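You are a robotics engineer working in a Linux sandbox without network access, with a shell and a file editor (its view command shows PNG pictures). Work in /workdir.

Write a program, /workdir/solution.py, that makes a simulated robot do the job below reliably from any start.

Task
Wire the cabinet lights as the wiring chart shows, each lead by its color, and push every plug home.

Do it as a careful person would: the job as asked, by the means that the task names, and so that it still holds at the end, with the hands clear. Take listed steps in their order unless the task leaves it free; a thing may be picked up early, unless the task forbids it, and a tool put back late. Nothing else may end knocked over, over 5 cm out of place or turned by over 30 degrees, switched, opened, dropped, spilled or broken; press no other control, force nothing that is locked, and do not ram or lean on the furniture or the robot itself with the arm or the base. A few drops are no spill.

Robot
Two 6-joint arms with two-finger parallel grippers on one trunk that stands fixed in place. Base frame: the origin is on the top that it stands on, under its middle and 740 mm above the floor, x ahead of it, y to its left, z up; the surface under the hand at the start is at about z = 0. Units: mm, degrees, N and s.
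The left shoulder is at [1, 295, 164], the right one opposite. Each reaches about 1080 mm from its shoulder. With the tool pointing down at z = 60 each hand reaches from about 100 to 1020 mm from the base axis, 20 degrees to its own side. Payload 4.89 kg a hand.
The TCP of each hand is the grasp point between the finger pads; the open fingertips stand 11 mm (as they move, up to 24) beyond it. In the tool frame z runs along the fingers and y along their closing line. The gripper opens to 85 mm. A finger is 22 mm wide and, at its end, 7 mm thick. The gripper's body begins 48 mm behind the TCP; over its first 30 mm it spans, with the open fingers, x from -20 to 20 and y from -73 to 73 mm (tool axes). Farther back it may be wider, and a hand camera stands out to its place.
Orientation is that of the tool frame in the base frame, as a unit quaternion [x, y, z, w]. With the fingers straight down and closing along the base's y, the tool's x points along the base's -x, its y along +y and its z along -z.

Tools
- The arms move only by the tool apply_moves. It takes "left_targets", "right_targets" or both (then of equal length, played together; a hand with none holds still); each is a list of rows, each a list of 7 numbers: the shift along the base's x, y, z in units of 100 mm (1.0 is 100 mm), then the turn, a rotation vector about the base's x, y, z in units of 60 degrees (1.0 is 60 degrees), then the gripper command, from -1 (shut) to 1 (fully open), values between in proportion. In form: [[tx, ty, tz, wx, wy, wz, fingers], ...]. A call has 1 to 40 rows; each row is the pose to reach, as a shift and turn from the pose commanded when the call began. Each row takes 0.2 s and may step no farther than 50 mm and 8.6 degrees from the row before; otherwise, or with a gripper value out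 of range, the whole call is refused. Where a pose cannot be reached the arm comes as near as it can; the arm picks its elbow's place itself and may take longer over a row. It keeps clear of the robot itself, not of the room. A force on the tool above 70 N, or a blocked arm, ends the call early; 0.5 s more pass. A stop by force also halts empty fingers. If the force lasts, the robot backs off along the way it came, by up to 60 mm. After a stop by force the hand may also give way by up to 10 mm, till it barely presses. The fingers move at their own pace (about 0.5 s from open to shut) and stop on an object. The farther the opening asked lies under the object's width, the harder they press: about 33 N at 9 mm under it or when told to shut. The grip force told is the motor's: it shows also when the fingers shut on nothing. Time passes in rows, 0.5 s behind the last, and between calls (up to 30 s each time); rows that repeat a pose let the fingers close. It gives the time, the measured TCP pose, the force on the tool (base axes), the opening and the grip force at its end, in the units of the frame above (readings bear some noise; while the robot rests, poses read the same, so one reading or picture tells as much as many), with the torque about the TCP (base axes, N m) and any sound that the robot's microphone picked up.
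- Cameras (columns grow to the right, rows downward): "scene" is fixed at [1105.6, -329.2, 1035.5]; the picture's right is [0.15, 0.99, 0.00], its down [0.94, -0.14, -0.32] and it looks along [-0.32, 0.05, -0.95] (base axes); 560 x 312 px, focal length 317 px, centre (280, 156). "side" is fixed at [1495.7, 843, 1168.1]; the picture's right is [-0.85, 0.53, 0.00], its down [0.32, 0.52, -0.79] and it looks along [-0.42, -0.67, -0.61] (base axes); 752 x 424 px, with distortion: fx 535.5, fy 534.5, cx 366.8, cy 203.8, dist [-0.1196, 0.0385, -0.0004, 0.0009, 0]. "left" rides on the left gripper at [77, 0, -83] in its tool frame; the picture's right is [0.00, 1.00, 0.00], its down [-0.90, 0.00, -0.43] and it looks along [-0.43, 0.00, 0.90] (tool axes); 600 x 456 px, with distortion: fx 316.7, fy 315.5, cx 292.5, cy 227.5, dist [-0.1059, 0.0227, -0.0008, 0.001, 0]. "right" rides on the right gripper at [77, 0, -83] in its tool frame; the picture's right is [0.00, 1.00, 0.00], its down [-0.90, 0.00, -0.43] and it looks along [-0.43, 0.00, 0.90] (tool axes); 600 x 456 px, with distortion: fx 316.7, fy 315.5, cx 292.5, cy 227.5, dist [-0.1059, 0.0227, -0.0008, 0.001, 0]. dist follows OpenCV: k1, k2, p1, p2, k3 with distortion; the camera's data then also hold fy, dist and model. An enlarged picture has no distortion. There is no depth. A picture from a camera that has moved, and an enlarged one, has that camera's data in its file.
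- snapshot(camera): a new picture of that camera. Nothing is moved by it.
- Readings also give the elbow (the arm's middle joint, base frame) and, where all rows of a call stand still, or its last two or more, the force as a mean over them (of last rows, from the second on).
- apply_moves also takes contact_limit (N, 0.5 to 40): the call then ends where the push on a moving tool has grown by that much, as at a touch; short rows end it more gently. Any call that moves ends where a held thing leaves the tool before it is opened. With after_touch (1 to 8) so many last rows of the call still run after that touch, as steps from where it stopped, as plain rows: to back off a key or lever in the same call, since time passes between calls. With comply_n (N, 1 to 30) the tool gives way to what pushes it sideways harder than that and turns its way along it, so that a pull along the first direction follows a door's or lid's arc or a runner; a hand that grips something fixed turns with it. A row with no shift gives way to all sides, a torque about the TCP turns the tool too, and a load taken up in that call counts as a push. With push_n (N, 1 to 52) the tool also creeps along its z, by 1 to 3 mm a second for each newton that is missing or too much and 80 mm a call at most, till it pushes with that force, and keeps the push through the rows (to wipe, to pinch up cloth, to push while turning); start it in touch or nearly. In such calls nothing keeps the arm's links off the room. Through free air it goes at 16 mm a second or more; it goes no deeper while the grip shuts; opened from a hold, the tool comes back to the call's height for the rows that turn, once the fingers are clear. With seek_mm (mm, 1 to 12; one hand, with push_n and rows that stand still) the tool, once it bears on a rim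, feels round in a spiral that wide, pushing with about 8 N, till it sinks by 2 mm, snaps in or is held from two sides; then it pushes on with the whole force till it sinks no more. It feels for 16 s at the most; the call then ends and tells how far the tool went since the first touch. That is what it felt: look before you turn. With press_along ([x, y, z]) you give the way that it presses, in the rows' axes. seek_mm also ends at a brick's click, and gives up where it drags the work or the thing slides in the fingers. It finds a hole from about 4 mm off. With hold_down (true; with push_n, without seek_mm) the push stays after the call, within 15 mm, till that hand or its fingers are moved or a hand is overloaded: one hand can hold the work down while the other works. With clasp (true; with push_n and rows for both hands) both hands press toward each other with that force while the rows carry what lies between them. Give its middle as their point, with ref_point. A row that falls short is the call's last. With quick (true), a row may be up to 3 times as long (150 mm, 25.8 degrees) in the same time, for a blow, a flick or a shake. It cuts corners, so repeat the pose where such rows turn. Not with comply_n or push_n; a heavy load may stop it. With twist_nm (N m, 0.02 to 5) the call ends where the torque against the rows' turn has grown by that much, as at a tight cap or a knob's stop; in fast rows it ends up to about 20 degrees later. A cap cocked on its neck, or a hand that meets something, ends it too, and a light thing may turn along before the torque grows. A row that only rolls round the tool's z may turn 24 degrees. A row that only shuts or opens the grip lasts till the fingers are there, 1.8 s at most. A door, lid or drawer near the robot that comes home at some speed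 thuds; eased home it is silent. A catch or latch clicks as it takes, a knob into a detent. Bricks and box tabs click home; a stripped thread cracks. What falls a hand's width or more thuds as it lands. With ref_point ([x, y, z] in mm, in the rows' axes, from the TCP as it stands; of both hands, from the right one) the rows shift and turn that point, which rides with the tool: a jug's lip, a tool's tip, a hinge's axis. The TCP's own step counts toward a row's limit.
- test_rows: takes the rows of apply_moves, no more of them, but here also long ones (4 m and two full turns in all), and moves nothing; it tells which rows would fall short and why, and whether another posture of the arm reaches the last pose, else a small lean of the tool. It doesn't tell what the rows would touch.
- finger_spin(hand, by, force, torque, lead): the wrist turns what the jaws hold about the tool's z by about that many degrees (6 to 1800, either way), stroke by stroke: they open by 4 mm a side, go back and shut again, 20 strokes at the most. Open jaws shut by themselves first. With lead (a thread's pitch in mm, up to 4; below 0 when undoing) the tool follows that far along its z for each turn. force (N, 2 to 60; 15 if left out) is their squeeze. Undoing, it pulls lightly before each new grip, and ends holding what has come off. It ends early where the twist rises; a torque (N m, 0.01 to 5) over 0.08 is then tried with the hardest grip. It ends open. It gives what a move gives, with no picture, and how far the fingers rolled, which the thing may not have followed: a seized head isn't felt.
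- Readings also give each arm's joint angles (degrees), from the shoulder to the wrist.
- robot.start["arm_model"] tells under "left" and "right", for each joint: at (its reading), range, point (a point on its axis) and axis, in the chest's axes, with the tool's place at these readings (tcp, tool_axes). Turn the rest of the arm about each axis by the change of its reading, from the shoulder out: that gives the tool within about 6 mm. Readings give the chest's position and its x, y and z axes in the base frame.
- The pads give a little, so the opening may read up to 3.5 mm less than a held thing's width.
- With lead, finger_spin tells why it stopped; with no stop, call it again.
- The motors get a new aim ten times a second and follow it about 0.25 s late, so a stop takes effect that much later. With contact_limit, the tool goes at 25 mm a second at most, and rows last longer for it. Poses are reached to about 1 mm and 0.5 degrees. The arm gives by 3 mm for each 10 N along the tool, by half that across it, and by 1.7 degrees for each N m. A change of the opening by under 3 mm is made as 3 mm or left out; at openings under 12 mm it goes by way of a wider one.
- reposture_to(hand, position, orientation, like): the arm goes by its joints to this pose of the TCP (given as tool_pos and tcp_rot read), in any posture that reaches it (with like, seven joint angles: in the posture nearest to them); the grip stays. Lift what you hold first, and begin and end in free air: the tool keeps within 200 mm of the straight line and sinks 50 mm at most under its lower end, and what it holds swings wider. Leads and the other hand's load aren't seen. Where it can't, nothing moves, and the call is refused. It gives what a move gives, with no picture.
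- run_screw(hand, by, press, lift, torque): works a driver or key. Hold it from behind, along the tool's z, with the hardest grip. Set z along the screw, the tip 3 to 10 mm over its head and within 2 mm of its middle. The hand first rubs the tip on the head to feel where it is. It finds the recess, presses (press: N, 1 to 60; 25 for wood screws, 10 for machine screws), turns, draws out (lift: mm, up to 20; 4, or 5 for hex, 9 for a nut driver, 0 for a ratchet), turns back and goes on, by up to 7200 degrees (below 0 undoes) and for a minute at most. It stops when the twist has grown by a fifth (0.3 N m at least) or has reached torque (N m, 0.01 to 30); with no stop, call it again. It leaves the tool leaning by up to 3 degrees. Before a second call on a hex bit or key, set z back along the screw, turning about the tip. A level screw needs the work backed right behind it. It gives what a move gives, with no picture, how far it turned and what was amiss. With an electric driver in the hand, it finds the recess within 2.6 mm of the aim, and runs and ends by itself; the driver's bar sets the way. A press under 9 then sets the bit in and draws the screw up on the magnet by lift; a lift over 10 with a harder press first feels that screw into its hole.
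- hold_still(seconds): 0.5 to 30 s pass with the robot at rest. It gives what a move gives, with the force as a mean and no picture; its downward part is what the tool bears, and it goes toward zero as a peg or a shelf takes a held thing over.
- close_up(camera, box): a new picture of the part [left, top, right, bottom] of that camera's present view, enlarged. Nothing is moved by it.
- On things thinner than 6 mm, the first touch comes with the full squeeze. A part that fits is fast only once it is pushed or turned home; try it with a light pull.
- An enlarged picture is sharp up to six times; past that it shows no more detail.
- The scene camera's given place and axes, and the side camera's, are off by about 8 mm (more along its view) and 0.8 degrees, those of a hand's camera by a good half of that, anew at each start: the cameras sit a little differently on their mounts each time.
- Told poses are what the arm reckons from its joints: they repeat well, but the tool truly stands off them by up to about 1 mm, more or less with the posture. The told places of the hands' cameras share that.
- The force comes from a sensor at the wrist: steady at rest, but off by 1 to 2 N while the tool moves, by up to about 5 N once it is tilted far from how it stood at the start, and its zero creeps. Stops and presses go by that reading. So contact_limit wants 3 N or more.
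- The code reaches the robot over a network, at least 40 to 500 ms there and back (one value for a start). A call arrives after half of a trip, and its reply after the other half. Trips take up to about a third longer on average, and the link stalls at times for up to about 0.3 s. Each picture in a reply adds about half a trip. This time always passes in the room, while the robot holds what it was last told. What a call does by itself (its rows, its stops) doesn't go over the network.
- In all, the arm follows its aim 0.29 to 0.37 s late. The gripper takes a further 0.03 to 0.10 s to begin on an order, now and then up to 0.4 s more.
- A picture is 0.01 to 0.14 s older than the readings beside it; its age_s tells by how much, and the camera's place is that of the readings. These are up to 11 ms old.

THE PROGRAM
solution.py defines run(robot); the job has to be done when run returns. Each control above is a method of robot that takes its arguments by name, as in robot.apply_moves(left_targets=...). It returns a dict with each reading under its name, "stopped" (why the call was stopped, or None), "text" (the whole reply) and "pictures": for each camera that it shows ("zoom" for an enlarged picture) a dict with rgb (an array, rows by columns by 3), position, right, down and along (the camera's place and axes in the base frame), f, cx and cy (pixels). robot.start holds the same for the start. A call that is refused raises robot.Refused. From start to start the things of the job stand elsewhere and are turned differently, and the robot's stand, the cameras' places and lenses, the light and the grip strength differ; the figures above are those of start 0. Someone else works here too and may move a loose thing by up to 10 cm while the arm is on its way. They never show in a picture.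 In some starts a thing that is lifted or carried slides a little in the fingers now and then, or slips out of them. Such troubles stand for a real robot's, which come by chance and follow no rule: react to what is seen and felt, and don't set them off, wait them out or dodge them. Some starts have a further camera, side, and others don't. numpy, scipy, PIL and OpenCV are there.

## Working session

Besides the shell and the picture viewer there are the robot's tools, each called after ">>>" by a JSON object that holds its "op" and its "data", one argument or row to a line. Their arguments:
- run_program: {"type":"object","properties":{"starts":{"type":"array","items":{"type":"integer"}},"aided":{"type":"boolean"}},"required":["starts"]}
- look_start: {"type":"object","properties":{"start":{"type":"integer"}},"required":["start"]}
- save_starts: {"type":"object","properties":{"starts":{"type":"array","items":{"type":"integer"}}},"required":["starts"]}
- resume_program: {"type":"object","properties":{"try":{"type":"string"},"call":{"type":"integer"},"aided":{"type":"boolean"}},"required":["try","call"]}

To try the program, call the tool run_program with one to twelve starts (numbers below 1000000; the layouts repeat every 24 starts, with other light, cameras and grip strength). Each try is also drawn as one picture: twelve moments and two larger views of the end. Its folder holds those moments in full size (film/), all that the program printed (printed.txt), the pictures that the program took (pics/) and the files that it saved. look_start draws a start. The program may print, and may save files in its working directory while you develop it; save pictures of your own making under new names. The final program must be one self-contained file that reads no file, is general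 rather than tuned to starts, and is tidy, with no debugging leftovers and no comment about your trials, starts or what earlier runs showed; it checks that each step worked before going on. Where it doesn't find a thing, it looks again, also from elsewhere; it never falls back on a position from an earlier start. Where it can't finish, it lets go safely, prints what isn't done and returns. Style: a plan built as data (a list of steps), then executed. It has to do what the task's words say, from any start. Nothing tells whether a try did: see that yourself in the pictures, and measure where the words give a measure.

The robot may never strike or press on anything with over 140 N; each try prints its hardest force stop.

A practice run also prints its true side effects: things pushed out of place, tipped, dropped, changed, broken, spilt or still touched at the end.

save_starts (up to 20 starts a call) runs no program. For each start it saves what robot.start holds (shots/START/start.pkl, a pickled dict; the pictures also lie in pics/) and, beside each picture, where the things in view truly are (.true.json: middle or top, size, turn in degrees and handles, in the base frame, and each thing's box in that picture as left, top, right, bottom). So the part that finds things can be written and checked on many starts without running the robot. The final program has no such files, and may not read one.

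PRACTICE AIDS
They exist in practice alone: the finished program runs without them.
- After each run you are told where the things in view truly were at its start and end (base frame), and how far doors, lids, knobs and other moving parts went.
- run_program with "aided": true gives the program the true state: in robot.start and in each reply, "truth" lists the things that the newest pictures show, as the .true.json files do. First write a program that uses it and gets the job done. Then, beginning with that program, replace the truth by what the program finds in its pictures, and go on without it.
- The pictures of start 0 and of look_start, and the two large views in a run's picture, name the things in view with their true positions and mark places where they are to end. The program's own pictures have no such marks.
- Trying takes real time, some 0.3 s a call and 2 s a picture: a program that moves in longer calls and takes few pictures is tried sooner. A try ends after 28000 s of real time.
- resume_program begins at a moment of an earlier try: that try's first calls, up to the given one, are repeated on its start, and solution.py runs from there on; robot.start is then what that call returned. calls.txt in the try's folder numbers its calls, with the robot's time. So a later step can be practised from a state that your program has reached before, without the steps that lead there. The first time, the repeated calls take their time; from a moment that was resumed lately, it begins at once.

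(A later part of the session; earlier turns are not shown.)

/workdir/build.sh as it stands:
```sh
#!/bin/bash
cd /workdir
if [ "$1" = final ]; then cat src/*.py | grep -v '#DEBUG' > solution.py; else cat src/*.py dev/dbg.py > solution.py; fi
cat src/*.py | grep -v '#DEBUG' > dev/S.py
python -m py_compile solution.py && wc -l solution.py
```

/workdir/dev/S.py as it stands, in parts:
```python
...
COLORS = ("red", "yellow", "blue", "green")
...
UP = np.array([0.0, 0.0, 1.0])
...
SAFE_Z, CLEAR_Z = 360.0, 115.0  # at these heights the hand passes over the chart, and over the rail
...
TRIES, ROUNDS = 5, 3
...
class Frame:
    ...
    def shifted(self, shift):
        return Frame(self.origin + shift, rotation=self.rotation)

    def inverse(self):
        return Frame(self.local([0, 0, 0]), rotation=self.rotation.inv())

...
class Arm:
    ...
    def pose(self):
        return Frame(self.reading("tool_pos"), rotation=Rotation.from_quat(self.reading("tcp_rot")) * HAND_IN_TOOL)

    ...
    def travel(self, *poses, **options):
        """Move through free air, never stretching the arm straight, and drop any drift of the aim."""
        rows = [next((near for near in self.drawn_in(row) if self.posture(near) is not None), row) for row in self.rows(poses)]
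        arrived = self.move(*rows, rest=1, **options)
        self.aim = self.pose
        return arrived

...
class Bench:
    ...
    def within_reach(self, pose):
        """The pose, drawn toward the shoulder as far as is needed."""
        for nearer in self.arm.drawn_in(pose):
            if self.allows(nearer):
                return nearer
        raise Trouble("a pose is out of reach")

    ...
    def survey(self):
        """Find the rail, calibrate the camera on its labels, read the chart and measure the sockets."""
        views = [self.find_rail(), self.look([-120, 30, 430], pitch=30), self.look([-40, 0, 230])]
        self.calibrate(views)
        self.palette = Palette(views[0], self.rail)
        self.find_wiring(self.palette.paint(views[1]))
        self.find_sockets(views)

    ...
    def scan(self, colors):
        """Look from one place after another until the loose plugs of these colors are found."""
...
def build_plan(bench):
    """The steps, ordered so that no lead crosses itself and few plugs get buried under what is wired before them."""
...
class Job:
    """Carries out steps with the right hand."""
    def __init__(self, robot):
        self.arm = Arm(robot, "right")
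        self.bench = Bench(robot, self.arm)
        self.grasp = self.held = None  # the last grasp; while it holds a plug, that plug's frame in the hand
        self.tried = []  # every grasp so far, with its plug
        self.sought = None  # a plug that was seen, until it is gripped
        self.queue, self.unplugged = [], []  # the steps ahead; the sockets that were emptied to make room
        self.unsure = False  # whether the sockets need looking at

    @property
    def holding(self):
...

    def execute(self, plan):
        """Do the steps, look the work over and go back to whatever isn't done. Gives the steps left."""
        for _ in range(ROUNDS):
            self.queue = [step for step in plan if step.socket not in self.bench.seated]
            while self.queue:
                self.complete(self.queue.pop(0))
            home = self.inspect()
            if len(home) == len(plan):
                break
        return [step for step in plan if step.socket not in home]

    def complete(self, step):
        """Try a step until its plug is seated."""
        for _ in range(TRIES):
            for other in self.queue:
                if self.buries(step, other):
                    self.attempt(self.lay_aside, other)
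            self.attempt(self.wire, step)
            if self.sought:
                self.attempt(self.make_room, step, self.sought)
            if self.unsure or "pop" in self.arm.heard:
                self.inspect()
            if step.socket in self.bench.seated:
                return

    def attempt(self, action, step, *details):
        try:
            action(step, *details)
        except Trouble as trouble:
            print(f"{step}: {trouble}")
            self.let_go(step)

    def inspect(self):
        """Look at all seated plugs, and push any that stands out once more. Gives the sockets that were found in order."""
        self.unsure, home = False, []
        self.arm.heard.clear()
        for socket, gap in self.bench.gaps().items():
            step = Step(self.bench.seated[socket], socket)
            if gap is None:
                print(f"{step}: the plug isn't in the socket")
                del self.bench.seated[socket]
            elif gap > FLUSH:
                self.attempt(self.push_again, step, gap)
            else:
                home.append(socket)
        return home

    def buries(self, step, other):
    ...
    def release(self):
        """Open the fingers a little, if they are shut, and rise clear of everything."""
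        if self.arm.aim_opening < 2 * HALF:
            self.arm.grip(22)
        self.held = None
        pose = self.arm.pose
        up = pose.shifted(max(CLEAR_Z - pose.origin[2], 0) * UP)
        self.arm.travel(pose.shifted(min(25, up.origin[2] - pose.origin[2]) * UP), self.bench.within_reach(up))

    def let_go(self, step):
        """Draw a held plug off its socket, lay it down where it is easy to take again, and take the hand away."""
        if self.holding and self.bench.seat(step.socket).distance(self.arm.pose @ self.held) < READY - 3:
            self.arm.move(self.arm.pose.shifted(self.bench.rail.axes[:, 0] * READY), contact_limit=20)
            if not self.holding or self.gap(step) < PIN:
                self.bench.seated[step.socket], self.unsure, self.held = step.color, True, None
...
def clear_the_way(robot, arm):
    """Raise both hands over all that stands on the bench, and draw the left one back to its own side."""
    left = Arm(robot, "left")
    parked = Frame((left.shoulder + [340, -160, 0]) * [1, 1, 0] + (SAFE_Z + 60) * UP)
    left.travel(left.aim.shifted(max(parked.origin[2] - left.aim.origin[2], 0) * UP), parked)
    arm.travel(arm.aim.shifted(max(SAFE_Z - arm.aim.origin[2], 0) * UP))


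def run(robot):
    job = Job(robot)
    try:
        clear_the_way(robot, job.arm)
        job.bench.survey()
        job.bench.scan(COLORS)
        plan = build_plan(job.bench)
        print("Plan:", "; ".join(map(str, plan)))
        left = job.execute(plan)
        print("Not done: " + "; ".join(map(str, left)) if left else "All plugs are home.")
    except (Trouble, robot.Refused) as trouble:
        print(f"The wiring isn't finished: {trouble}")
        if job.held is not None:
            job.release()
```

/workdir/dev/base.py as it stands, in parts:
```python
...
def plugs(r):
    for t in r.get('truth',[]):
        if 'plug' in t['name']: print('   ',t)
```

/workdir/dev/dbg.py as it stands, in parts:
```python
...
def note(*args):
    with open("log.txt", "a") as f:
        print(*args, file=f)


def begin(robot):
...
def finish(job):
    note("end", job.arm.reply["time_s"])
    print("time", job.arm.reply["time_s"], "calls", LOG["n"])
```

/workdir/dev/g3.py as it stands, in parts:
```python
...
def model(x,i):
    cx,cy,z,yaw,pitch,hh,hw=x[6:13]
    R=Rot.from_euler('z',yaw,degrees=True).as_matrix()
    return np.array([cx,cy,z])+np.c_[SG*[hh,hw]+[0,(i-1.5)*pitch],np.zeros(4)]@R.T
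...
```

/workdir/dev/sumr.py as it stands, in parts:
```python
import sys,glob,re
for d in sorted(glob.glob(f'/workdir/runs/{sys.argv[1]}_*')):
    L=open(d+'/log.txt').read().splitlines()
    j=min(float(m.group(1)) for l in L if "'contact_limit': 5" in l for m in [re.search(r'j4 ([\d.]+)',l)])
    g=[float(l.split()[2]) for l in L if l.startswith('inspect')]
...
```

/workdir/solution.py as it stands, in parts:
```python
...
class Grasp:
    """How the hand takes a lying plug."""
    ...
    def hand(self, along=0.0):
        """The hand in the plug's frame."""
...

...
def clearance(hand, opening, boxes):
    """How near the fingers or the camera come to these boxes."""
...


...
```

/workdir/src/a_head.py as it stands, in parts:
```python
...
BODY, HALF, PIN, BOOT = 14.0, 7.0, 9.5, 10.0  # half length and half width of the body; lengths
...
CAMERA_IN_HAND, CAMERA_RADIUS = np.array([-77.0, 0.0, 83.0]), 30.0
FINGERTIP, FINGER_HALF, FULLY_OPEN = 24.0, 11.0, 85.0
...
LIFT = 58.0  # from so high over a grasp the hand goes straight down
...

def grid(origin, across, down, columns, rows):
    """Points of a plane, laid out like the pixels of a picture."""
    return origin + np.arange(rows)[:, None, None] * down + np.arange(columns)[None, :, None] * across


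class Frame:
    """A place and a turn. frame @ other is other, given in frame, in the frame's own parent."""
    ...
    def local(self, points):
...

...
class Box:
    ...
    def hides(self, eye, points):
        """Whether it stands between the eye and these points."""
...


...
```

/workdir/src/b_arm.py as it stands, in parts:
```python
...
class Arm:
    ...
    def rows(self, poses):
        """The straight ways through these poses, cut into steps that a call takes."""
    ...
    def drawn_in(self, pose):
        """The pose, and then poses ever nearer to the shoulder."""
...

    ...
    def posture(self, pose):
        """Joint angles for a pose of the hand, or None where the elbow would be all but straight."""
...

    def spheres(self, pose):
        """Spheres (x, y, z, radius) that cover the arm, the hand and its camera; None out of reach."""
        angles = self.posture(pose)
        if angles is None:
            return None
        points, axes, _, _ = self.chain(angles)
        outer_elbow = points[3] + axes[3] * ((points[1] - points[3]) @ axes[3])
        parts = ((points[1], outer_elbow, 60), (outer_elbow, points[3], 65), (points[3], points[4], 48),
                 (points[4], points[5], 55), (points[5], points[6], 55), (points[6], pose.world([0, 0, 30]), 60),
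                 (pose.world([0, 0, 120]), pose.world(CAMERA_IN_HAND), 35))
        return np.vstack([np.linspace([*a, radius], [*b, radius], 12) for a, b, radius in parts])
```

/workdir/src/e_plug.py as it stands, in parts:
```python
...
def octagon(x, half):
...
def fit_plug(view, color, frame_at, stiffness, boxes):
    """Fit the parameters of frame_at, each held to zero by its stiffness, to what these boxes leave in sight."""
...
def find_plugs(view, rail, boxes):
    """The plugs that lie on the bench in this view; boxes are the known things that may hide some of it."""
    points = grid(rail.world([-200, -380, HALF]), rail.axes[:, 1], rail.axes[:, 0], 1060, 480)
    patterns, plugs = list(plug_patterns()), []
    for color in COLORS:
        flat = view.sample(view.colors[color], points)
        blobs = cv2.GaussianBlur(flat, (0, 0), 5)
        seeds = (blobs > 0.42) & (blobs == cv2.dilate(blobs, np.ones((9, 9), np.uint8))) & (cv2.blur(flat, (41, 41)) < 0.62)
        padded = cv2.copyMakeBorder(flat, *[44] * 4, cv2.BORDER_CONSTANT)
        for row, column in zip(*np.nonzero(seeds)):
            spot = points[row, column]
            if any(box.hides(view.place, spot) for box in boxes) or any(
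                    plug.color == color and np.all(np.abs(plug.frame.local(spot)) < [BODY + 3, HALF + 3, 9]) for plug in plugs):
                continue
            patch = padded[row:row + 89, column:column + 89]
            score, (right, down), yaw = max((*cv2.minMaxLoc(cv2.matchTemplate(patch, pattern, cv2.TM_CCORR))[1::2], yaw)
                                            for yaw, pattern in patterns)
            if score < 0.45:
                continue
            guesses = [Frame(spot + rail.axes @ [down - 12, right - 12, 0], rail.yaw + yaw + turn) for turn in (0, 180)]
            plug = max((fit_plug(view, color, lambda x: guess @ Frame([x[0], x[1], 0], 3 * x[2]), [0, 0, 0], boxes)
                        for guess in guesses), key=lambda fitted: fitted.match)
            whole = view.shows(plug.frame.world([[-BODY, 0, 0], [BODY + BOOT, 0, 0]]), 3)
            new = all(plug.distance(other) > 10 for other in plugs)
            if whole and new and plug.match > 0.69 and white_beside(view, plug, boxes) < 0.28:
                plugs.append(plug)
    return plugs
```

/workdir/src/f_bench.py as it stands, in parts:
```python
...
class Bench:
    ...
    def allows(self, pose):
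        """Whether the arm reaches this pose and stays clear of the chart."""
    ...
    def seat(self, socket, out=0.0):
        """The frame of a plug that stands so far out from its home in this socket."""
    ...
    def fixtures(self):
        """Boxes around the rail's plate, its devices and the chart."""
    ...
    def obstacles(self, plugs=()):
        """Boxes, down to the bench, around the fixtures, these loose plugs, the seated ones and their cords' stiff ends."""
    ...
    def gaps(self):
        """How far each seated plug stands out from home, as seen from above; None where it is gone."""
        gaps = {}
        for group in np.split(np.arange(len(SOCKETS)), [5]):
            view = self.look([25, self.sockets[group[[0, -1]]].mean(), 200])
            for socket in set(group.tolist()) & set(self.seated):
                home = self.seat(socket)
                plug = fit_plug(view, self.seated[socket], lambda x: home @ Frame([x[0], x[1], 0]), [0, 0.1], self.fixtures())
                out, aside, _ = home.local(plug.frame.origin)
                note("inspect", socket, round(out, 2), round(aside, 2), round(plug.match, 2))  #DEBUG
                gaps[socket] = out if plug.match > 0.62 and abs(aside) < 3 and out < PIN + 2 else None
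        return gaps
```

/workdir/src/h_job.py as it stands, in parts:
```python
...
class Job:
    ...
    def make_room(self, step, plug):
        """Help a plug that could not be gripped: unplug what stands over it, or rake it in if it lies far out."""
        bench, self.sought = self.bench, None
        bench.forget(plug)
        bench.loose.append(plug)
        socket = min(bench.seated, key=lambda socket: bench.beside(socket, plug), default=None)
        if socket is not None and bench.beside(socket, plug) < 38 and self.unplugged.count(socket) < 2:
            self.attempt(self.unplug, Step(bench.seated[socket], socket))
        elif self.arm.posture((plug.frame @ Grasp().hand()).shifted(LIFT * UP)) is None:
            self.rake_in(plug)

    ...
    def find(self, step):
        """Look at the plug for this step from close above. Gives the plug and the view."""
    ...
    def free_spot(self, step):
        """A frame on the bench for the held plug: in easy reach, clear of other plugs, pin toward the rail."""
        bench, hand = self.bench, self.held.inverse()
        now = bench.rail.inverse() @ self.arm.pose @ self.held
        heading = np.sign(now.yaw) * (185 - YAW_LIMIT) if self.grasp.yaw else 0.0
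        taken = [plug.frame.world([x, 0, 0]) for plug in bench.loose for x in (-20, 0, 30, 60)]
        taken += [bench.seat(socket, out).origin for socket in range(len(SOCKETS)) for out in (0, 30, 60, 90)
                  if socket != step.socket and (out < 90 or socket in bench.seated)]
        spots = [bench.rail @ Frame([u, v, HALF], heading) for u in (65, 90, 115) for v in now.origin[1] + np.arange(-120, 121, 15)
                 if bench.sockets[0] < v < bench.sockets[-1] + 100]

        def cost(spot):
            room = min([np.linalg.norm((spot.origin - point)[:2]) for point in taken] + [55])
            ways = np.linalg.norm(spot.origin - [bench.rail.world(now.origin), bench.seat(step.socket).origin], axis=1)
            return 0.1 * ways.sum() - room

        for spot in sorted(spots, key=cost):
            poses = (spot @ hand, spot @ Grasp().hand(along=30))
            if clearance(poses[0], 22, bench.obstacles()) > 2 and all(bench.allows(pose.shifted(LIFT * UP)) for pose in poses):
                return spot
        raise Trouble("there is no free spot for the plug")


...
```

```bash
cd /workdir && python - <<'E'
p='src/h_job.py'; s=open(p).read()
a=s.index('    def execute(self, plan):'); b=s.index('    def complete(self')
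s=s[:a]+'''    def left(self, plan):
        """The steps that aren't done."""
        return [step for step in plan if step.socket not in self.bench.seated or step.socket in self.proud]

    def execute(self, plan):
        """Do the steps, look the work over and go back to whatever isn't done."""
        for _ in range(ROUNDS):
            self.queue = [step for step in plan if step.socket not in self.bench.seated]
            while self.queue:
                self.complete(self.queue.pop(0))
            self.inspect()
            if not self.left(plan):
                return

'''+s[b:]
s=s.replace('''        self.unsure = False  # whether the sockets need looking at
''','''        self.unsure = False  # whether the sockets need looking at
        self.proud = []  # the sockets whose plugs stood out at the last look
''')
s=s.replace('''        except Trouble as trouble:
            print(f"{step}: {trouble}")
            note("TROUBLE"''','''        except (Trouble, self.arm.robot.Refused) as trouble:
            print(f"{step}: {trouble}")
            note("TROUBLE"''')
s=s.replace('''        """Look at all seated plugs, and push any that stands out once more. Gives the sockets that were found in order."""
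        self.unsure, home = False, []
''','''        """Look at all seated plugs, and push any that stands out once more."""
        self.unsure, self.proud = False, []
''')
s=s.replace('''                self.attempt(self.push_again, step, gap)
            else:
                home.append(socket)
        return home
''','''                self.proud.append(socket)
                self.attempt(self.push_again, step, gap)
''')
s=s.replace('''        pose = self.arm.pose
        up = pose.shifted(max(CLEAR_Z - pose.origin[2], 0) * UP)
        self.arm.travel(pose.shifted(min(25, up.origin[2] - pose.origin[2]) * UP), self.bench.within_reach(up))
''','''        pose = self.arm.pose
        self.arm.travel(pose.raised(min(pose.origin[2] + 25, CLEAR_Z)), self.bench.within_reach(pose.raised(CLEAR_Z)))

    def withdraw(self):
        """Leave the work, with the fingers open and the hand high above it."""
        if self.held is not None:
            self.release()
        self.arm.travel(self.arm.pose.raised(SAFE_Z))
''')
s=s.replace('''    left.travel(left.aim.shifted(max(parked.origin[2] - left.aim.origin[2], 0) * UP), parked)
    arm.travel(arm.aim.shifted(max(SAFE_Z - arm.aim.origin[2], 0) * UP))
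''','''    left.travel(left.aim.raised(parked.origin[2]), parked)
    arm.travel(arm.aim.raised(SAFE_Z))
''')
a=s.index('def run(robot):')
s=s[:a]+'''def run(robot):
    begin(robot)  #DEBUG
    job, plan = Job(robot), []
    try:
        clear_the_way(robot, job.arm)
        job.bench.survey()
        job.bench.scan(COLORS)
        plan = build_plan(job.bench)
        print("Plan:", "; ".join(map(str, plan)))
        job.execute(plan)
    except (Trouble, robot.Refused) as trouble:
        print(f"Stopped: {trouble}")
    job.withdraw()
    left = job.left(plan) if plan else ["all of the wiring"]
    print("Not done: " + "; ".join(map(str, left)) if left else "All plugs are home.")
    finish(job)  #DEBUG
'''
open(p,'w').write(s)
p='src/a_head.py'; s=open(p).read()
s=s.replace('''    def inverse(self):''','''    def raised(self, height):
        return self.shifted(max(height - self.origin[2], 0) * UP)

    def inverse(self):''')
open(p,'w').write(s)
E
./build.sh; awk 'length>120 {print FILENAME":"FNR": "length}' src/*.py | wc -l; awk 'length>120 && !/#DEBUG/ {print FILENAME":"FNR": "$0}' src/*.py; python -m pyflakes dev/S.py 2>&1 | head; python - <<'E'
import re
s=open('/workdir/dev/S.py').read()
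for n in set(re.findall(r'def (\w+)',s))|set(re.findall(r'\b([A-Z][A-Z_]{2,})\b',s))|set(re.findall(r'self\.(\w+)',s)):
    if len(re.findall(r'\b'+n+r'\b',s))<2: print('once',n)
E
```

```text
1335 solution.py
17
src/b_arm.py:32:             rows += [Frame(last.origin + shift * k / count, *(last.angles + turn * k / count)) for k in range(1, count + 1)]
src/b_arm.py:63:         rows = [next((near for near in self.drawn_in(row) if self.posture(near) is not None), row) for row in self.rows(poses)]
src/b_arm.py:84:         return np.array(points), np.array(axes), turn @ self.model["tcp"] + shift, turn @ np.array(self.model["tool_axes"]).T
src/d_color.py:36:         filled = cv2.morphologyEx(view.colors["yellow"], cv2.MORPH_CLOSE, cv2.getStructuringElement(cv2.MORPH_ELLIPSE, (17, 17)))
src/d_color.py:48:         patches = cv2.dilate(cv2.morphologyEx(ink, cv2.MORPH_OPEN, np.ones((8, 14), np.uint8)), np.ones((9, 9), np.uint8))
src/e_plug.py:10:     return np.array([[x, a * y, b * z] for y, z in ((half, half - 2), (half - 2, half)) for a in (1, -1) for b in (1, -1)])
src/e_plug.py:13: BODY_SHAPE = np.vstack([octagon(-BODY, HALF - 1.5), octagon(2 - BODY, HALF), octagon(BODY - 2, HALF), octagon(BODY, HALF - 1.5)])
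src/e_plug.py:96:     """How white it is on either side of a find. The colored rim of a box has the box's label there, a plug has bench."""
src/e_plug.py:112:         seeds = (blobs > 0.42) & (blobs == cv2.dilate(blobs, np.ones((9, 9), np.uint8))) & (cv2.blur(flat, (41, 41)) < 0.62)
src/e_plug.py:117:                     plug.color == color and np.all(np.abs(plug.frame.local(spot)) < [BODY + 3, HALF + 3, 9]) for plug in plugs):
src/f_bench.py:36:         self.arm.travel(self.within_reach(self.rail @ Frame(place, yaw, pitch) @ Frame(-CAMERA_IN_HAND)), opening=FULLY_OPEN)
src/f_bench.py:117:         """Boxes, down to the bench, around the fixtures, these loose plugs, the seated ones and their cords' stiff ends."""
src/f_bench.py:149:         return sorted(plugs[:count], key=lambda plug: self.rail.local(plug.frame.origin)[1]) if len(plugs) >= count else None
src/f_bench.py:179:                 plug = fit_plug(view, self.seated[socket], lambda x: home @ Frame([x[0], x[1], 0]), [0, 0.1], self.fixtures())
src/h_job.py:343:         spots = [bench.rail @ Frame([u, v, HALF], heading) for u in (65, 90, 115) for v in now.origin[1] + np.arange(-120, 121, 15)
src/h_job.py:353:             if clearance(poses[0], 22, bench.obstacles()) > 2 and all(bench.allows(pose.shifted(LIFT * UP)) for pose in poses):
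python3.13: No module named pyflakes
once MORPH_ELLIPSE
once TCP
once CC_STAT_WIDTH
once CC_STAT_HEIGHT
once PANTRY
once __matmul__
once RANGE
once TM_CCORR
once INTER_LINEAR
once TM_CCOEFF
once BORDER_REPLICATE
once MORPH_CLOSE
once SINK
once SUPPLY
once __str__
```

```bash
cd /workdir && python - <<'E'
def sub(p,a,b):
    s=open('src/'+p).read(); assert s.count(a)==1,(p,a); open('src/'+p,'w').write(s.replace(a,b))
sub('b_arm.py','''            rows += [Frame(last.origin + shift * k / count, *(last.angles + turn * k / count)) for k in range(1, count + 1)]
''','''            parts = np.arange(1, count + 1) / count
            rows += [Frame(last.origin + shift * part, *(last.angles + turn * part)) for part in parts]
''')
sub('b_arm.py','''        rows = [next((near for near in self.drawn_in(row) if self.posture(near) is not None), row) for row in self.rows(poses)]
''','''        rows = [next(filter(self.reaches, self.drawn_in(row)), row) for row in self.rows(poses)]
''')
sub('b_arm.py','''    def spheres(self, pose):''','''    def reaches(self, pose):
        return self.posture(pose) is not None

    def spheres(self, pose):''')
sub('h_job.py','''elif self.arm.posture((plug.frame @ Grasp().hand()).shifted(LIFT * UP)) is None:''','''elif not self.arm.reaches((plug.frame @ Grasp().hand()).shifted(LIFT * UP)):''')
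sub('b_arm.py','''        return np.array(points), np.array(axes), turn @ self.model["tcp"] + shift, turn @ np.array(self.model["tool_axes"]).T
''','''        tcp, tool = turn @ self.model["tcp"] + shift, turn @ np.array(self.model["tool_axes"]).T
        return np.array(points), np.array(axes), tcp, tool
''')
sub('d_color.py','''        filled = cv2.morphologyEx(view.colors["yellow"], cv2.MORPH_CLOSE, cv2.getStructuringElement(cv2.MORPH_ELLIPSE, (17, 17)))
        view.colors["yellow"][glare] = filled[glare]
''','''        disc = cv2.getStructuringElement(cv2.MORPH_ELLIPSE, (17, 17))
        view.colors["yellow"][glare] = cv2.morphologyEx(view.colors["yellow"], cv2.MORPH_CLOSE, disc)[glare]
''')
sub('d_color.py','''        patches = cv2.dilate(cv2.morphologyEx(ink, cv2.MORPH_OPEN, np.ones((8, 14), np.uint8)), np.ones((9, 9), np.uint8))
''','''        patches = cv2.dilate(cv2.morphologyEx(ink, cv2.MORPH_OPEN, block(8, 14)), block(9, 9))
''')
sub('a_head.py','''def grid(''','''def block(rows, columns):
    return np.ones((rows, columns), np.uint8)


def grid(''')
import re,glob
for f in glob.glob('src/[c-h]*.py'):
    s=open(f).read(); open(f,'w').write(re.sub(r'np\.ones\(\((\d+), (\d+)\), np\.uint8\)',r'block(\1, \2)',s))
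sub('e_plug.py','''    return np.array([[x, a * y, b * z] for y, z in ((half, half - 2), (half - 2, half)) for a in (1, -1) for b in (1, -1)])
''','''    corners = ((half, half - 2), (half - 2, half))
    return np.array([[x, a * y, b * z] for (y, z), a, b in product(corners, (1, -1), (1, -1))])
''')
sub('e_plug.py','''BODY_SHAPE = np.vstack([octagon(-BODY, HALF - 1.5), octagon(2 - BODY, HALF), octagon(BODY - 2, HALF), octagon(BODY, HALF - 1.5)])
''','''BODY_SHAPE = np.vstack([octagon(-BODY, HALF - 1.5), octagon(2 - BODY, HALF),
                        octagon(BODY - 2, HALF), octagon(BODY, HALF - 1.5)])
''')
sub('e_plug.py','''"""How white it is on either side of a find. The colored rim of a box has the box's label there, a plug has bench."""''','''"""How white it is on either side of a find: the colored rim of a box has its label there, a plug has not."""''')
sub('e_plug.py','''            if any(box.hides(view.place, spot) for box in boxes) or any(
                    plug.color == color and np.all(np.abs(plug.frame.local(spot)) < [BODY + 3, HALF + 3, 9]) for plug in plugs):
                continue
''','''            offsets = [np.abs(plug.frame.local(spot)) for plug in plugs if plug.color == color]
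            if any(box.hides(view.place, spot) for box in boxes) or any(
                    along < BODY + 3 and across < HALF + 3 for along, across, _ in offsets):
                continue
''')
sub('f_bench.py','''        self.arm.travel(self.within_reach(self.rail @ Frame(place, yaw, pitch) @ Frame(-CAMERA_IN_HAND)), opening=FULLY_OPEN)
''','''        pose = self.rail @ Frame(place, yaw, pitch) @ Frame(-CAMERA_IN_HAND)
        self.arm.travel(self.within_reach(pose), opening=FULLY_OPEN)
''')
sub('f_bench.py','''"""Boxes, down to the bench, around the fixtures, these loose plugs, the seated ones and their cords' stiff ends."""''','''"""Boxes, down to the bench, around the fixtures, these loose plugs, and the seated ones with their cords."""''')
sub('f_bench.py','''        return sorted(plugs[:count], key=lambda plug: self.rail.local(plug.frame.origin)[1]) if len(plugs) >= count else None
''','''        if len(plugs) < count:
            return None
        return sorted(plugs[:count], key=lambda plug: self.rail.local(plug.frame.origin)[1])
''')
sub('f_bench.py','''                home = self.seat(socket)
                plug = fit_plug(view, self.seated[socket], lambda x: home @ Frame([x[0], x[1], 0]), [0, 0.1], self.fixtures())
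''','''                home, color = self.seat(socket), self.seated[socket]
                plug = fit_plug(view, color, lambda x: home @ Frame([*x, 0]), [0, 0.1], self.fixtures())
''')
sub('h_job.py','''        spots = [bench.rail @ Frame([u, v, HALF], heading) for u in (65, 90, 115) for v in now.origin[1] + np.arange(-120, 121, 15)
''','''        spots = [bench.rail @ Frame([u, v, HALF], heading)
                 for u, v in product((65, 90, 115), now.origin[1] + np.arange(-120, 121, 15))
''')
sub('h_job.py','''            poses = (spot @ hand, spot @ Grasp().hand(along=30))
            if clearance(poses[0], 22, bench.obstacles()) > 2 and all(bench.allows(pose.shifted(LIFT * UP)) for pose in poses):
''','''            over = [(spot @ pose).shifted(LIFT * UP) for pose in (hand, Grasp().hand(along=30))]
            if clearance(spot @ hand, 22, bench.obstacles()) > 2 and all(map(bench.allows, over)):
''')
E
./build.sh; awk 'length>120 && !/#DEBUG/ {print FILENAME":"FNR": "$0}' src/*.py; cp solution.py keep/v027.py
```

```text
1351 solution.py
```

>>> {"op": "run_program", "data": {
  "starts": [241,246,253,255,257,311,244,247]
}}

```text
start 241: the program ran to its end; ended at 263 s after 121 calls; force stops 0; side effects: none; picture: runs/027_start241/film.png
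truly, at the start (base frame, mm): red light lead middle [943.0, -618.0, 3.0]; red plug middle [825.0, -639.0, 7.0], turned 76.0 degrees; red plug middle [848.0, -546.0, 7.0], turned 76.0 degrees; yellow light lead middle [937.0, -473.0, 3.0]; yellow plug middle [818.0, -490.0, 7.0], turned 75.0 degrees; yellow plug middle [843.0, -397.0, 7.0], turned 75.0 degrees; blue light lead middle [996.0, -179.0, 3.0]; blue plug middle [896.0, -245.0, 7.0], turned 100.0 degrees; blue plug middle [880.0, -148.0, 8.0], turned 99.0 degrees; green light lead middle [896.0, -105.0, 3.0]; green plug middle [812.0, -191.0, 7.0], turned 111.0 degrees; green plug middle [777.0, -101.0, 7.0], turned 111.0 degrees; wiring chart middle [482.0, -428.0, 133.0], turned 92.0 degrees; contents label middle [710.0, 195.0, 75.0], turned 90.0 degrees; label feeder middle [684.0, 195.0, 38.0], turned 90.0 degrees; shelf pin tub middle [805.0, 135.0, 17.0], turned 90.0 degrees
truly, at the end (base frame, mm): red light lead middle [863.0, -578.0, 17.0]; red plug middle [755.0, -630.0, 35.0], turned 90.0 degrees; red plug middle [754.0, -532.0, 36.0], turned 90.0 degrees; yellow light lead middle [842.0, -364.0, 17.0]; yellow plug middle [755.0, -494.0, 35.0], turned 90.0 degrees; yellow plug middle [754.0, -235.0, 36.0], turned 90.0 degrees; blue light lead middle [861.0, -394.0, 17.0]; blue plug middle [754.0, -456.0, 36.0], turned 90.0 degrees; blue plug middle [755.0, -330.0, 36.0], turned 90.0 degrees; green light lead middle [838.0, -280.0, 22.0]; green plug middle [754.0, -418.0, 36.0], turned 90.0 degrees; green plug middle [754.0, -140.0, 36.0], turned 90.0 degrees
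Plan: yellow lead into RANGE; yellow lead into 1; red lead into IN; red lead into SUPPLY; blue lead into 2; blue lead into SINK; green lead into 3; green lead into PANTRY
All plugs are home.
time 263.3 calls 121

start 246: the program ran to its end; ended at 301 s after 123 calls; force stops 0; side effects: none; picture: runs/027_start246/film.png
truly, at the start (base frame, mm): red light lead middle [883.0, -581.0, 3.0]; red plug middle [789.0, -655.0, 7.0], turned 105.0 degrees; red plug middle [764.0, -563.0, 7.0], turned 105.0 degrees; yellow light lead middle [907.0, -381.0, 3.0]; yellow plug middle [824.0, -468.0, 7.0], turned 113.0 degrees; yellow plug middle [787.0, -380.0, 7.0], turned 113.0 degrees; blue light lead middle [1013.0, -204.0, 1.0]; blue plug middle [912.0, -268.0, 7.0], turned 99.0 degrees; blue plug middle [897.0, -173.0, 7.0], turned 99.0 degrees; green light lead middle [870.0, 54.0, 3.0]; green plug middle [789.0, -24.0, 7.0], turned 117.0 degrees; green plug middle [745.0, 61.0, 7.0], turned 117.0 degrees; wiring chart middle [480.0, -440.0, 133.0], turned 82.0 degrees; contents label middle [710.0, 195.0, 75.0], turned 90.0 degrees; label feeder middle [684.0, 195.0, 38.0], turned 90.0 degrees; shelf pin tub middle [805.0, 135.0, 17.0], turned 90.0 degrees
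truly, at the end (base frame, mm): red light lead middle [863.0, -579.0, 18.0]; red plug middle [755.0, -630.0, 36.0], turned 90.0 degrees; red plug middle [754.0, -532.0, 36.0], turned 90.0 degrees; yellow light lead middle [842.0, -364.0, 17.0]; yellow plug middle [755.0, -494.0, 36.0], turned 90.0 degrees; yellow plug middle [754.0, -235.0, 36.0], turned 90.0 degrees; blue light lead middle [861.0, -393.0, 17.0]; blue plug middle [755.0, -456.0, 36.0], turned 90.0 degrees; blue plug middle [754.0, -330.0, 36.0], turned 90.0 degrees; green light lead middle [838.0, -282.0, 24.0]; green plug middle [754.0, -418.0, 36.0], turned 90.0 degrees; green plug middle [754.0, -140.0, 36.0], turned 90.0 degrees
Plan: yellow lead into RANGE; yellow lead into 1; red lead into IN; red lead into SUPPLY; blue lead into 2; blue lead into SINK; green lead into 3; green lead into PANTRY
All plugs are home.
time 300.6 calls 123

start 253: the program ran to its end; ended at 269 s after 121 calls; force stops 0; side effects: none; picture: runs/027_start253/film.png
truly, at the start (base frame, mm): red light lead middle [936.0, -522.0, 3.0]; red plug middle [821.0, -560.0, 7.0], turned 85.0 degrees; red plug middle [831.0, -464.0, 7.0], turned 85.0 degrees; yellow light lead middle [849.0, -433.0, 3.0]; yellow plug middle [750.0, -500.0, 7.0], turned 101.0 degrees; yellow plug middle [732.0, -406.0, 7.0], turned 101.0 degrees; blue light lead middle [876.0, -208.0, 3.0]; blue plug middle [787.0, -288.0, 7.0], turned 108.0 degrees; blue plug middle [757.0, -197.0, 7.0], turned 108.0 degrees; green light lead middle [857.0, -80.0, 3.0]; green plug middle [757.0, -145.0, 7.0], turned 99.0 degrees; green plug middle [741.0, -50.0, 7.0], turned 99.0 degrees; wiring chart middle [479.0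, -458.0, 133.0], turned 93.0 degrees; contents label middle [660.0, 145.0, 75.0], turned 90.0 degrees; label feeder middle [634.0, 145.0, 38.0], turned 90.0 degrees; shelf pin tub middle [755.0, 85.0, 17.0], turned 90.0 degrees
truly, at the end (base frame, mm): red light lead middle [813.0, -632.0, 19.0]; red plug middle [705.0, -680.0, 36.0], turned 90.0 degrees; red plug middle [705.0, -582.0, 37.0], turned 90.0 degrees; yellow light lead middle [792.0, -415.0, 17.0]; yellow plug middle [705.0, -544.0, 36.0], turned 90.0 degrees; yellow plug middle [704.0, -285.0, 36.0], turned 90.0 degrees; blue light lead middle [811.0, -443.0, 17.0]; blue plug middle [704.0, -506.0, 36.0], turned 90.0 degrees; blue plug middle [704.0, -380.0, 36.0], turned 90.0 degrees; green light lead middle [788.0, -329.0, 23.0]; green plug middle [705.0, -468.0, 36.0], turned 90.0 degrees; green plug middle [704.0, -190.0, 36.0], turned 90.0 degrees; carton leaflet middle [476.0, 495.0, 133.0], turned 90.0 degrees; contents label middle [660.0, 145.0, 75.0], turned 90.0 degrees; wiring chart middle [479.0, -458.0, 133.0], turned 93.0 degrees
Plan: yellow lead into 1; red lead into SUPPLY; red lead into IN; blue lead into 2; yellow lead into RANGE; blue lead into SINK; green lead into 3; green lead into PANTRY
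All plugs are home.
time 269.1 calls 121

start 255: the program ran to its end; ended at 363 s after 141 calls; force stops 0; side effects: none; picture: runs/027_start255/film.png
truly, at the start (base frame, mm): red light lead middle [827.0, -727.0, 3.0]; red plug middle [719.0, -778.0, 7.0], turned 92.0 degrees; red plug middle [716.0, -682.0, 7.0], turned 92.0 degrees; yellow light lead middle [839.0, -580.0, 3.0]; yellow plug middle [719.0, -572.0, 7.0], turned 63.0 degrees; yellow plug middle [763.0, -487.0, 7.0], turned 63.0 degrees; blue light lead middle [892.0, -402.0, 3.0]; blue plug middle [774.0, -420.0, 7.0], turned 75.0 degrees; blue plug middle [798.0, -328.0, 7.0], turned 75.0 degrees; green light lead middle [715.0, -77.0, 3.0]; green plug middle [624.0, -156.0, 7.0], turned 107.0 degrees; green plug middle [596.0, -64.0, 7.0], turned 107.0 degrees; wiring chart middle [425.0, -553.0, 133.0], turned 100.0 degrees; contents label middle [660.0, 95.0, 75.0], turned 90.0 degrees; label feeder middle [634.0, 95.0, 38.0], turned 90.0 degrees; shelf pin tub middle [755.0, 35.0, 17.0], turned 90.0 degrees
truly, at the end (base frame, mm): red light lead middle [813.0, -679.0, 18.0]; red plug middle [705.0, -730.0, 36.0], turned 90.0 degrees; red plug middle [705.0, -632.0, 36.0], turned 90.0 degrees; yellow light lead middle [793.0, -465.0, 20.0]; yellow plug middle [705.0, -594.0, 36.0], turned 90.0 degrees; yellow plug middle [704.0, -335.0, 36.0], turned 90.0 degrees; blue light lead middle [811.0, -495.0, 17.0]; blue plug middle [705.0, -556.0, 36.0], turned 90.0 degrees; blue plug middle [704.0, -430.0, 36.0], turned 90.0 degrees; green light lead middle [788.0, -380.0, 23.0]; green plug middle [705.0, -518.0, 36.0], turned 90.0 degrees; green plug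 middle [704.0, -240.0, 36.0], turned 90.0 degrees; carton leaflet middle [476.0, 445.0, 133.0], turned 90.0 degrees
Plan: yellow lead into RANGE; yellow lead into 1; red lead into IN; red lead into SUPPLY; blue lead into 2; blue lead into SINK; green lead into 3; green lead into PANTRY
green lead into 3: the plug has to be gripped anew, in a better place
green lead into 3: the plug slipped out
green lead into 3: the plug has to be gripped anew, in a better place
All plugs are home.
time 363.2 calls 141

start 257: the program ran to its end; ended at 326 s after 138 calls; force stops 0; side effects: none; picture: runs/027_start257/film.png
truly, at the start (base frame, mm): red light lead middle [973.0, -428.0, 3.0]; red plug middle [879.0, -498.0, 7.0], turned 98.0 degrees; red plug middle [853.0, -405.0, 7.0], turned 103.0 degrees; yellow light lead middle [972.0, -424.0, 6.0]; yellow plug middle [835.0, -448.0, 7.0], turned 82.0 degrees; yellow plug middle [898.0, -353.0, 11.0], turned 84.0 degrees; blue light lead middle [900.0, -297.0, 3.0]; blue plug middle [782.0, -277.0, 7.0], turned 57.0 degrees; blue plug middle [835.0, -197.0, 7.0], turned 57.0 degrees; green light lead middle [857.0, 35.0, 3.0]; green plug middle [752.0, -24.0, 7.0], turned 96.0 degrees; green plug middle [743.0, 72.0, 7.0], turned 96.0 degrees; wiring chart middle [490.0, -461.0, 133.0], turned 76.0 degrees; contents label middle [710.0, 195.0, 75.0], turned 90.0 degrees; label feeder middle [684.0, 195.0, 38.0], turned 90.0 degrees; shelf pin tub middle [805.0, 135.0, 17.0], turned 90.0 degrees
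truly, at the end (base frame, mm): red light lead middle [852.0, -550.0, 18.0]; red plug middle [755.0, -630.0, 36.0], turned 90.0 degrees; red plug middle [754.0, -532.0, 36.0], turned 90.0 degrees; yellow light lead middle [830.0, -387.0, 26.0]; yellow plug middle [755.0, -494.0, 35.0], turned 90.0 degrees; yellow plug middle [755.0, -235.0, 36.0], turned 89.0 degrees; blue light lead middle [861.0, -391.0, 17.0]; blue plug middle [754.0, -456.0, 36.0], turned 90.0 degrees; blue plug middle [754.0, -330.0, 36.0], turned 90.0 degrees; green light lead middle [838.0, -280.0, 23.0]; green plug middle [754.0, -418.0, 36.0], turned 90.0 degrees; green plug middle [754.0, -140.0, 36.0], turned 90.0 degrees
Plan: yellow lead into 1; red lead into SUPPLY; red lead into IN; blue lead into 2; blue lead into SINK; yellow lead into RANGE; green lead into 3; green lead into PANTRY
All plugs are home.
time 326.1 calls 138

start 311: the program ran to its end; ended at 294 s after 123 calls; force stops 0; side effects: none; picture: runs/027_start311/film.png
truly, at the start (base frame, mm): red light lead middle [947.0, -653.0, 3.0]; red plug middle [833.0, -691.0, 7.0], turned 85.0 degrees; red plug middle [842.0, -596.0, 7.0], turned 85.0 degrees; yellow light lead middle [934.0, -360.0, 4.0]; yellow plug middle [851.0, -447.0, 7.0], turned 113.0 degrees; yellow plug middle [815.0, -358.0, 7.0], turned 113.0 degrees; blue light lead middle [969.0, -262.0, 4.0]; blue plug middle [857.0, -278.0, 7.0], turned 71.0 degrees; blue plug middle [869.0, -189.0, 7.0], turned 72.0 degrees; green light lead middle [964.0, -61.0, 3.0]; green plug middle [848.0, -30.0, 7.0], turned 51.0 degrees; green plug middle [908.0, 45.0, 7.0], turned 51.0 degrees; wiring chart middle [566.0, -496.0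, 133.0], turned 90.0 degrees; contents label middle [760.0, 195.0, 75.0], turned 90.0 degrees; label feeder middle [734.0, 195.0, 38.0], turned 90.0 degrees
truly, at the end (base frame, mm): red light lead middle [912.0, -579.0, 18.0]; red plug middle [804.0, -630.0, 36.0], turned 90.0 degrees; red plug middle [804.0, -532.0, 36.0], turned 90.0 degrees; yellow light lead middle [892.0, -364.0, 17.0]; yellow plug middle [804.0, -494.0, 36.0], turned 90.0 degrees; yellow plug middle [804.0, -235.0, 36.0], turned 90.0 degrees; blue light lead middle [911.0, -394.0, 17.0]; blue plug middle [804.0, -456.0, 36.0], turned 90.0 degrees; blue plug middle [804.0, -330.0, 36.0], turned 90.0 degrees; green light lead middle [888.0, -280.0, 22.0]; green plug middle [804.0, -418.0, 36.0], turned 90.0 degrees; green plug middle [804.0, -140.0, 36.0], turned 90.0 degrees; wiring chart middle [566.0, -496.0, 133.0], turned 90.0 degrees
Plan: yellow lead into RANGE; yellow lead into 1; red lead into IN; red lead into SUPPLY; blue lead into 2; blue lead into SINK; green lead into 3; green lead into PANTRY
All plugs are home.
time 293.7 calls 123

start 244: the program ran to its end; ended at 274 s after 124 calls; force stops 0; side effects: none; picture: runs/027_start244/film.png
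truly, at the start (base frame, mm): red light lead middle [925.0, -532.0, 3.0]; red plug middle [819.0, -589.0, 7.0], turned 95.0 degrees; red plug middle [812.0, -493.0, 7.0], turned 95.0 degrees; yellow light lead middle [930.0, -348.0, 4.0]; yellow plug middle [830.0, -414.0, 7.0], turned 97.0 degrees; yellow plug middle [814.0, -318.0, 7.0], turned 101.0 degrees; blue light lead middle [1039.0, -299.0, -2.0]; blue plug middle [919.0, -322.0, 7.0], turned 79.0 degrees; blue plug middle [945.0, -226.0, 7.0], turned 74.0 degrees; green light lead middle [885.0, -22.0, 3.0]; green plug middle [802.0, -109.0, 7.0], turned 112.0 degrees; green plug middle [765.0, -20.0, 7.0], turned 113.0 degrees; wiring chart middle [515.0, -407.0, 133.0], turned 89.0 degrees; contents label middle [710.0, 195.0, 75.0], turned 90.0 degrees; label feeder middle [684.0, 195.0, 38.0], turned 90.0 degrees; shelf pin tub middle [805.0, 135.0, 17.0], turned 90.0 degrees
truly, at the end (base frame, mm): red light lead middle [863.0, -582.0, 18.0]; red plug middle [755.0, -630.0, 36.0], turned 90.0 degrees; red plug middle [754.0, -532.0, 36.0], turned 90.0 degrees; yellow light lead middle [843.0, -363.0, 19.0]; yellow plug middle [755.0, -493.0, 36.0], turned 91.0 degrees; yellow plug middle [754.0, -235.0, 36.0], turned 90.0 degrees; blue light lead middle [861.0, -395.0, 16.0]; blue plug middle [754.0, -456.0, 36.0], turned 90.0 degrees; blue plug middle [754.0, -330.0, 36.0], turned 90.0 degrees; green light lead middle [838.0, -280.0, 23.0]; green plug middle [754.0, -418.0, 36.0], turned 90.0 degrees; green plug middle [754.0, -140.0, 36.0], turned 90.0 degrees; wiring chart middle [515.0, -407.0, 133.0], turned 89.0 degrees
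Plan: red lead into SUPPLY; red lead into IN; yellow lead into RANGE; yellow lead into 1; blue lead into 2; blue lead into SINK; green lead into 3; green lead into PANTRY
All plugs are home.
time 274.2 calls 124

start 247: the program ran to its end; ended at 316 s after 121 calls; force stops 0; side effects: none; picture: runs/027_start247/film.png
truly, at the start (base frame, mm): red light lead middle [832.0, -705.0, 3.0]; red plug middle [712.0, -700.0, 7.0], turned 64.0 degrees; red plug middle [754.0, -614.0, 7.0], turned 64.0 degrees; yellow light lead middle [829.0, -507.0, 3.0]; yellow plug middle [711.0, -489.0, 7.0], turned 58.0 degrees; yellow plug middle [761.0, -408.0, 7.0], turned 58.0 degrees; blue light lead middle [852.0, -299.0, 3.0]; blue plug middle [741.0, -345.0, 7.0], turned 89.0 degrees; blue plug middle [743.0, -249.0, 7.0], turned 89.0 degrees; green light lead middle [886.0, -145.0, 3.0]; green plug middle [768.0, -126.0, 7.0], turned 57.0 degrees; green plug middle [820.0, -45.0, 7.0], turned 57.0 degrees; wiring chart middle [458.0, -435.0, 133.0], turned 84.0 degrees; contents label middle [660.0, 145.0, 75.0], turned 90.0 degrees; label feeder middle [634.0, 145.0, 38.0], turned 90.0 degrees; shelf pin tub middle [755.0, 85.0, 17.0], turned 90.0 degrees
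truly, at the end (base frame, mm): red light lead middle [813.0, -629.0, 18.0]; red plug middle [705.0, -680.0, 36.0], turned 90.0 degrees; red plug middle [704.0, -582.0, 36.0], turned 90.0 degrees; yellow light lead middle [793.0, -415.0, 19.0]; yellow plug middle [704.0, -544.0, 36.0], turned 90.0 degrees; yellow plug middle [704.0, -285.0, 36.0], turned 90.0 degrees; blue light lead middle [811.0, -443.0, 16.0]; blue plug middle [705.0, -506.0, 36.0], turned 90.0 degrees; blue plug middle [704.0, -380.0, 36.0], turned 90.0 degrees; green light lead middle [788.0, -329.0, 23.0]; green plug middle [704.0, -468.0, 36.0], turned 90.0 degrees; green plug middle [704.0, -190.0, 36.0], turned 90.0 degrees; carton leaflet middle [476.0, 495.0, 133.0], turned 90.0 degrees; contents label middle [660.0, 145.0, 75.0], turned 90.0 degrees
Plan: red lead into IN; red lead into SUPPLY; yellow lead into RANGE; yellow lead into 1; blue lead into 2; blue lead into SINK; green lead into 3; green lead into PANTRY
All plugs are home.
time 315.5 calls 121
```

```bash
cd /workdir && python dev/sumr.py 027; n=$(grep -n "===== wire green lead into 3" runs/027_start255/log.txt | head -1 | cut -d: -f1); tail -n +$n runs/027_start255/log.txt | grep -v "picture call" | sed -E 's/ e\[[^]]*\]\/-?[0-9]+//g; s/ err \[[^]]*\]//' | cut -c1-150 | head -44; python - <<'E'
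import cv2,glob,numpy as np
ims=[]
for r in ('027_start257','022_start233'):
    fs=sorted(glob.glob(f'/workdir/runs/{r}/pics/*_right.png'))
    ims.append(np.hstack([cv2.imread(fs[7]),cv2.imread(fs[-2])]))
cv2.imwrite('/workdir/dev/t.png',np.vstack(ims))
E
```

```text
027_start241 j4 37 gap 0.2 held 0.93    
027_start244 j4 48 gap -0.1 held 0.95  ['(3, 0.0, 0, 0, 24, -20, 4.5)', '(3, 0.0, 0, 10, 24, 0, 4.5)']  
027_start246 j4 42 gap -0.3 held 0.96    
027_start247 j4 63 gap -0.0 held 0.91  ['(3, 0.0, 8, 0, 24, 0, 2.0)', '(3, 0.0, -12, -10, 19, 0, 2.0)']  
027_start253 j4 69 gap -0.2 held 0.87  ['(3, 0.0, 0, -10, 19, 0, 2.0)']  
027_start255 j4 75 gap 0.1 held 0.94  ['(3, 0.0, 8, 0, 24, 0, 2.0)', '(12, 0.0, 12, -10, 24, 0, 2.0)', '(38, 0.0, 0, 0, 19, 0, 1.0)'] ['TROUBLE the plug has to be gripped anew, in a better place', 'TROUBLE the plug has to be gripped anew, in a better place'] ['F [-0.7  1.2  0.2] ope']
027_start257 j4 47 gap 2.1 held 0.92  ['(3, 0.0, 0, 0, 24, 30, 4.5)'] ['===== push_again yellow lead into 1'] 
027_start311 j4 36 gap -0.2 held 0.89  ['(3, 0.0, -8, 0, 24, 0, 2.0)', '(3, 0.0, 0, 10, 24, 0, 2.0)']  
===== wire green lead into 3
  #91 t 230.1 r pos [ 698.5 -141.7  133.7] [17.   0.  -0.1] F [0.  0.5 0.6] open 85.1 j4 81.2   
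  plugs: y[138. 586.]/-3 m0.71 | g[-95. 511.]/17 m0.96 | g[-66. 419.]/17 m0.92
Grasp(back=12, yaw=0.0, pitch=12, roll=-10, opening=24, entry=0, tips=2.0) plug [-66.42 419.29   7.  ] 17.476056481458098
  #93 t 234.5 r pos [ 639.  -144.9   89.5] [17.6 12.4 -9.9] F [-0.2  1.1 -0.2] open 23.5 j4 82.6   
  #94 t 237.9 r pos [ 639.2 -144.4   29.9] [ 17.5  12.1 -10.2] F [-0.5  1.   0.2] open 23.5 j4 85.8 {'contact_limit': 5}  
  #95 t 239.4 r pos [ 639.4 -144.7   30.7] [17.6 11.8 -9.7] F [0.2 0.9 1.4] open 14.8 j4 86.1   
TROUBLE the plug has to be gripped anew, in a better place
  #96 t 243.9 r pos [ 680.4 -143.8   81.3] [17.6 11.8 -9.7] F [-0.7  1.2  0.2] open 0.0 j4 75.7 {'contact_limit': 7}  STOP stopped in row 4 (right han
  #97 t 245.4 r pos [ 680.4 -143.8   81.2] [17.6 11.8 -9.9] F [-0.7  1.1  0.2] open 22.1 j4 75.7   
  #98 t 247.1 r pos [ 680.2 -143.7  115.2] [17.6 11.8 -9.7] F [ 0.   1.2 -0.4] open 22.1 j4 73.4   
===== wire green lead into 3
  #99 t 249.3 r pos [ 718.  -198.5  297.2] [ 0.2  0.  -0.3] F [-0.3  1.1  0.8] open 85.1 j4 64.2   
  plugs: g[-95. 511.]/16 m0.91 | g[-47. 414.]/19 m0.92
  #101 t 254.6 r pos [ 716.5 -144.3  133.2] [19.3 -0.   0.2] F [-0.5  0.8  0.7] open 85.1 j4 77.9   
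  plugs: g[-95. 511.]/17 m0.95 | g[-47. 414.]/20 m0.93
Grasp(back=38, yaw=0.0, pitch=0, roll=0, opening=19, entry=0, tips=1.0) plug [-47.13 414.09   7.  ] 19.64896723344678
  #103 t 259.4 r pos [ 679.2 -146.8   84.1] [19.2 -0.   0.2] F [0.  1.2 0.4] open 19.3 j4 88.4   
  #104 t 262.9 r pos [ 679.  -146.    24.5] [19.7  0.3 -0.2] F [-0.6  0.7  1.6] open 19.6 j4 90.8 {'contact_limit': 5}  
  #105 t 264.3 r pos [ 678.9 -146.4   24.5] [19.7  0.2 -0.1] F [-0.2  0.5  1.1] open 2.5 j4 90.9   
  #106 t 266.8 r pos [ 707.4 -136.4   26.2] [19.7  0.2 -0.1] F [-0.4  0.5  0.5] open 2.5 j4 84.7 {'contact_limit': 7}  
TROUBLE the plug has to be gripped anew, in a better place
  #107 t 277.1 r pos [ 793.4 -178.4   37.2] [ 0.5  0.  -0.2] F [-0.2  0.7  0.7] open 2.5 j4 69.7 {'contact_limit': 7}  
  #108 t 278.6 r pos [ 793.5 -178.4   25.3] [ 0.5  0.  -0.2] F [-0.3  0.8  0.3] open 2.5 j4 70.1 {'contact_limit': 4}  
  #109 t 280.1 r pos [ 793.5 -178.5   25.2] [ 0.5  0.  -0.2] F [0.  0.7 0.6] open 21.6 j4 70.2   
  #110 t 281.9 r pos [ 793.8 -178.9  115.1] [ 0.5  0.  -0.2] F [-0.1  0.9  0.4] open 21.6 j4 65.2   
===== wire green lead into 3
  #111 t 283.4 r pos [ 797.6 -178.   134.7] [ 0.5 -0.1 -0.1] F [-0.4  1.1  0.7] open 85.1 j4 62.8   
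  plugs: g[ 60. 387.]/15 m0.95
Grasp(back=3, yaw=0.0, pitch=0, roll=0, opening=24, entry=0, tips=2.0) plug [ 60.39 387.24   7.  ] 15.107080332863148
  #113 t 287.5 r pos [ 753.7 -184.6   83.2] [15.1 -0.1 -0.1] F [0.  0.9 0.7] open 24.1 j4 76.8   
  #114 t 290.8 r pos [ 754.4 -184.6   26.8] [15.1  0.2  0.6] F [-0.4  0.9  0.9] open 24.1 j4 79.2 {'contact_limit': 5}  
  #115 t 292.3 r pos [ 754.5 -184.6   26.8] [15.1  0.2  0.6] F [-0.3  1.4  3.2] open 14.0 j4 79.2   
  #116 t 311.0 r pos [ 738.9 -516.    55.2] [0.3 0.3 0.1] F [0.3 1.3 0.4] open 14.0 j4 87.8 {'contact_limit': 7}  
  held: nominal [ -3.   0. -19.] shift [-1.79  1.72  0.  ] pitch 0.0 match 0.964/0.972 true 
  #118 t 314.3 r pos [ 715.4 -517.2   56.1] [-0.2 -0.6  0. ] F [8.  2.2 1.6] open 14.0 j4 93.1 {'contact_limit': 28}  
  #119 t 315.7 r pos [ 708.6 -517.5   56.2] [-0.2 -1.1  0. ] F [16.7  2.8 -1.2] open 14.0 j4 94.9 {'contact_limit': 35} heard: snap 
pressed 6 -1.34 {'snap'}
  #120 t 317.0 r pos [ 708.9 -517.6   55.8] [-0.2 -0.2  0. ] F [1.3 1.8 2. ] open 14.0 j4 94.1   
  #121 t 318.4 r pos [ 709.  -517.5   54.7] [-0.2 -0.2  0. ] F [-0.2  0.7  1. ] open 22.1 j4 94.1   
  #122 t 320.1 r pos [ 708.6 -517.2  114.6] [-0.2 -0.2  0. ] F [-0.2  1.1  0.1] open 22.1 j4 90.8   
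===== wire green lead into PANTRY
  #123 t 323.6 r pos [669.7 -49.7 134.1] [16.4 -0.2 -0. ] F [0.  0.7 0.4] open 85.1 j4 77.8   
  plugs: g[ 71. 323.]/-54 m0.92
```

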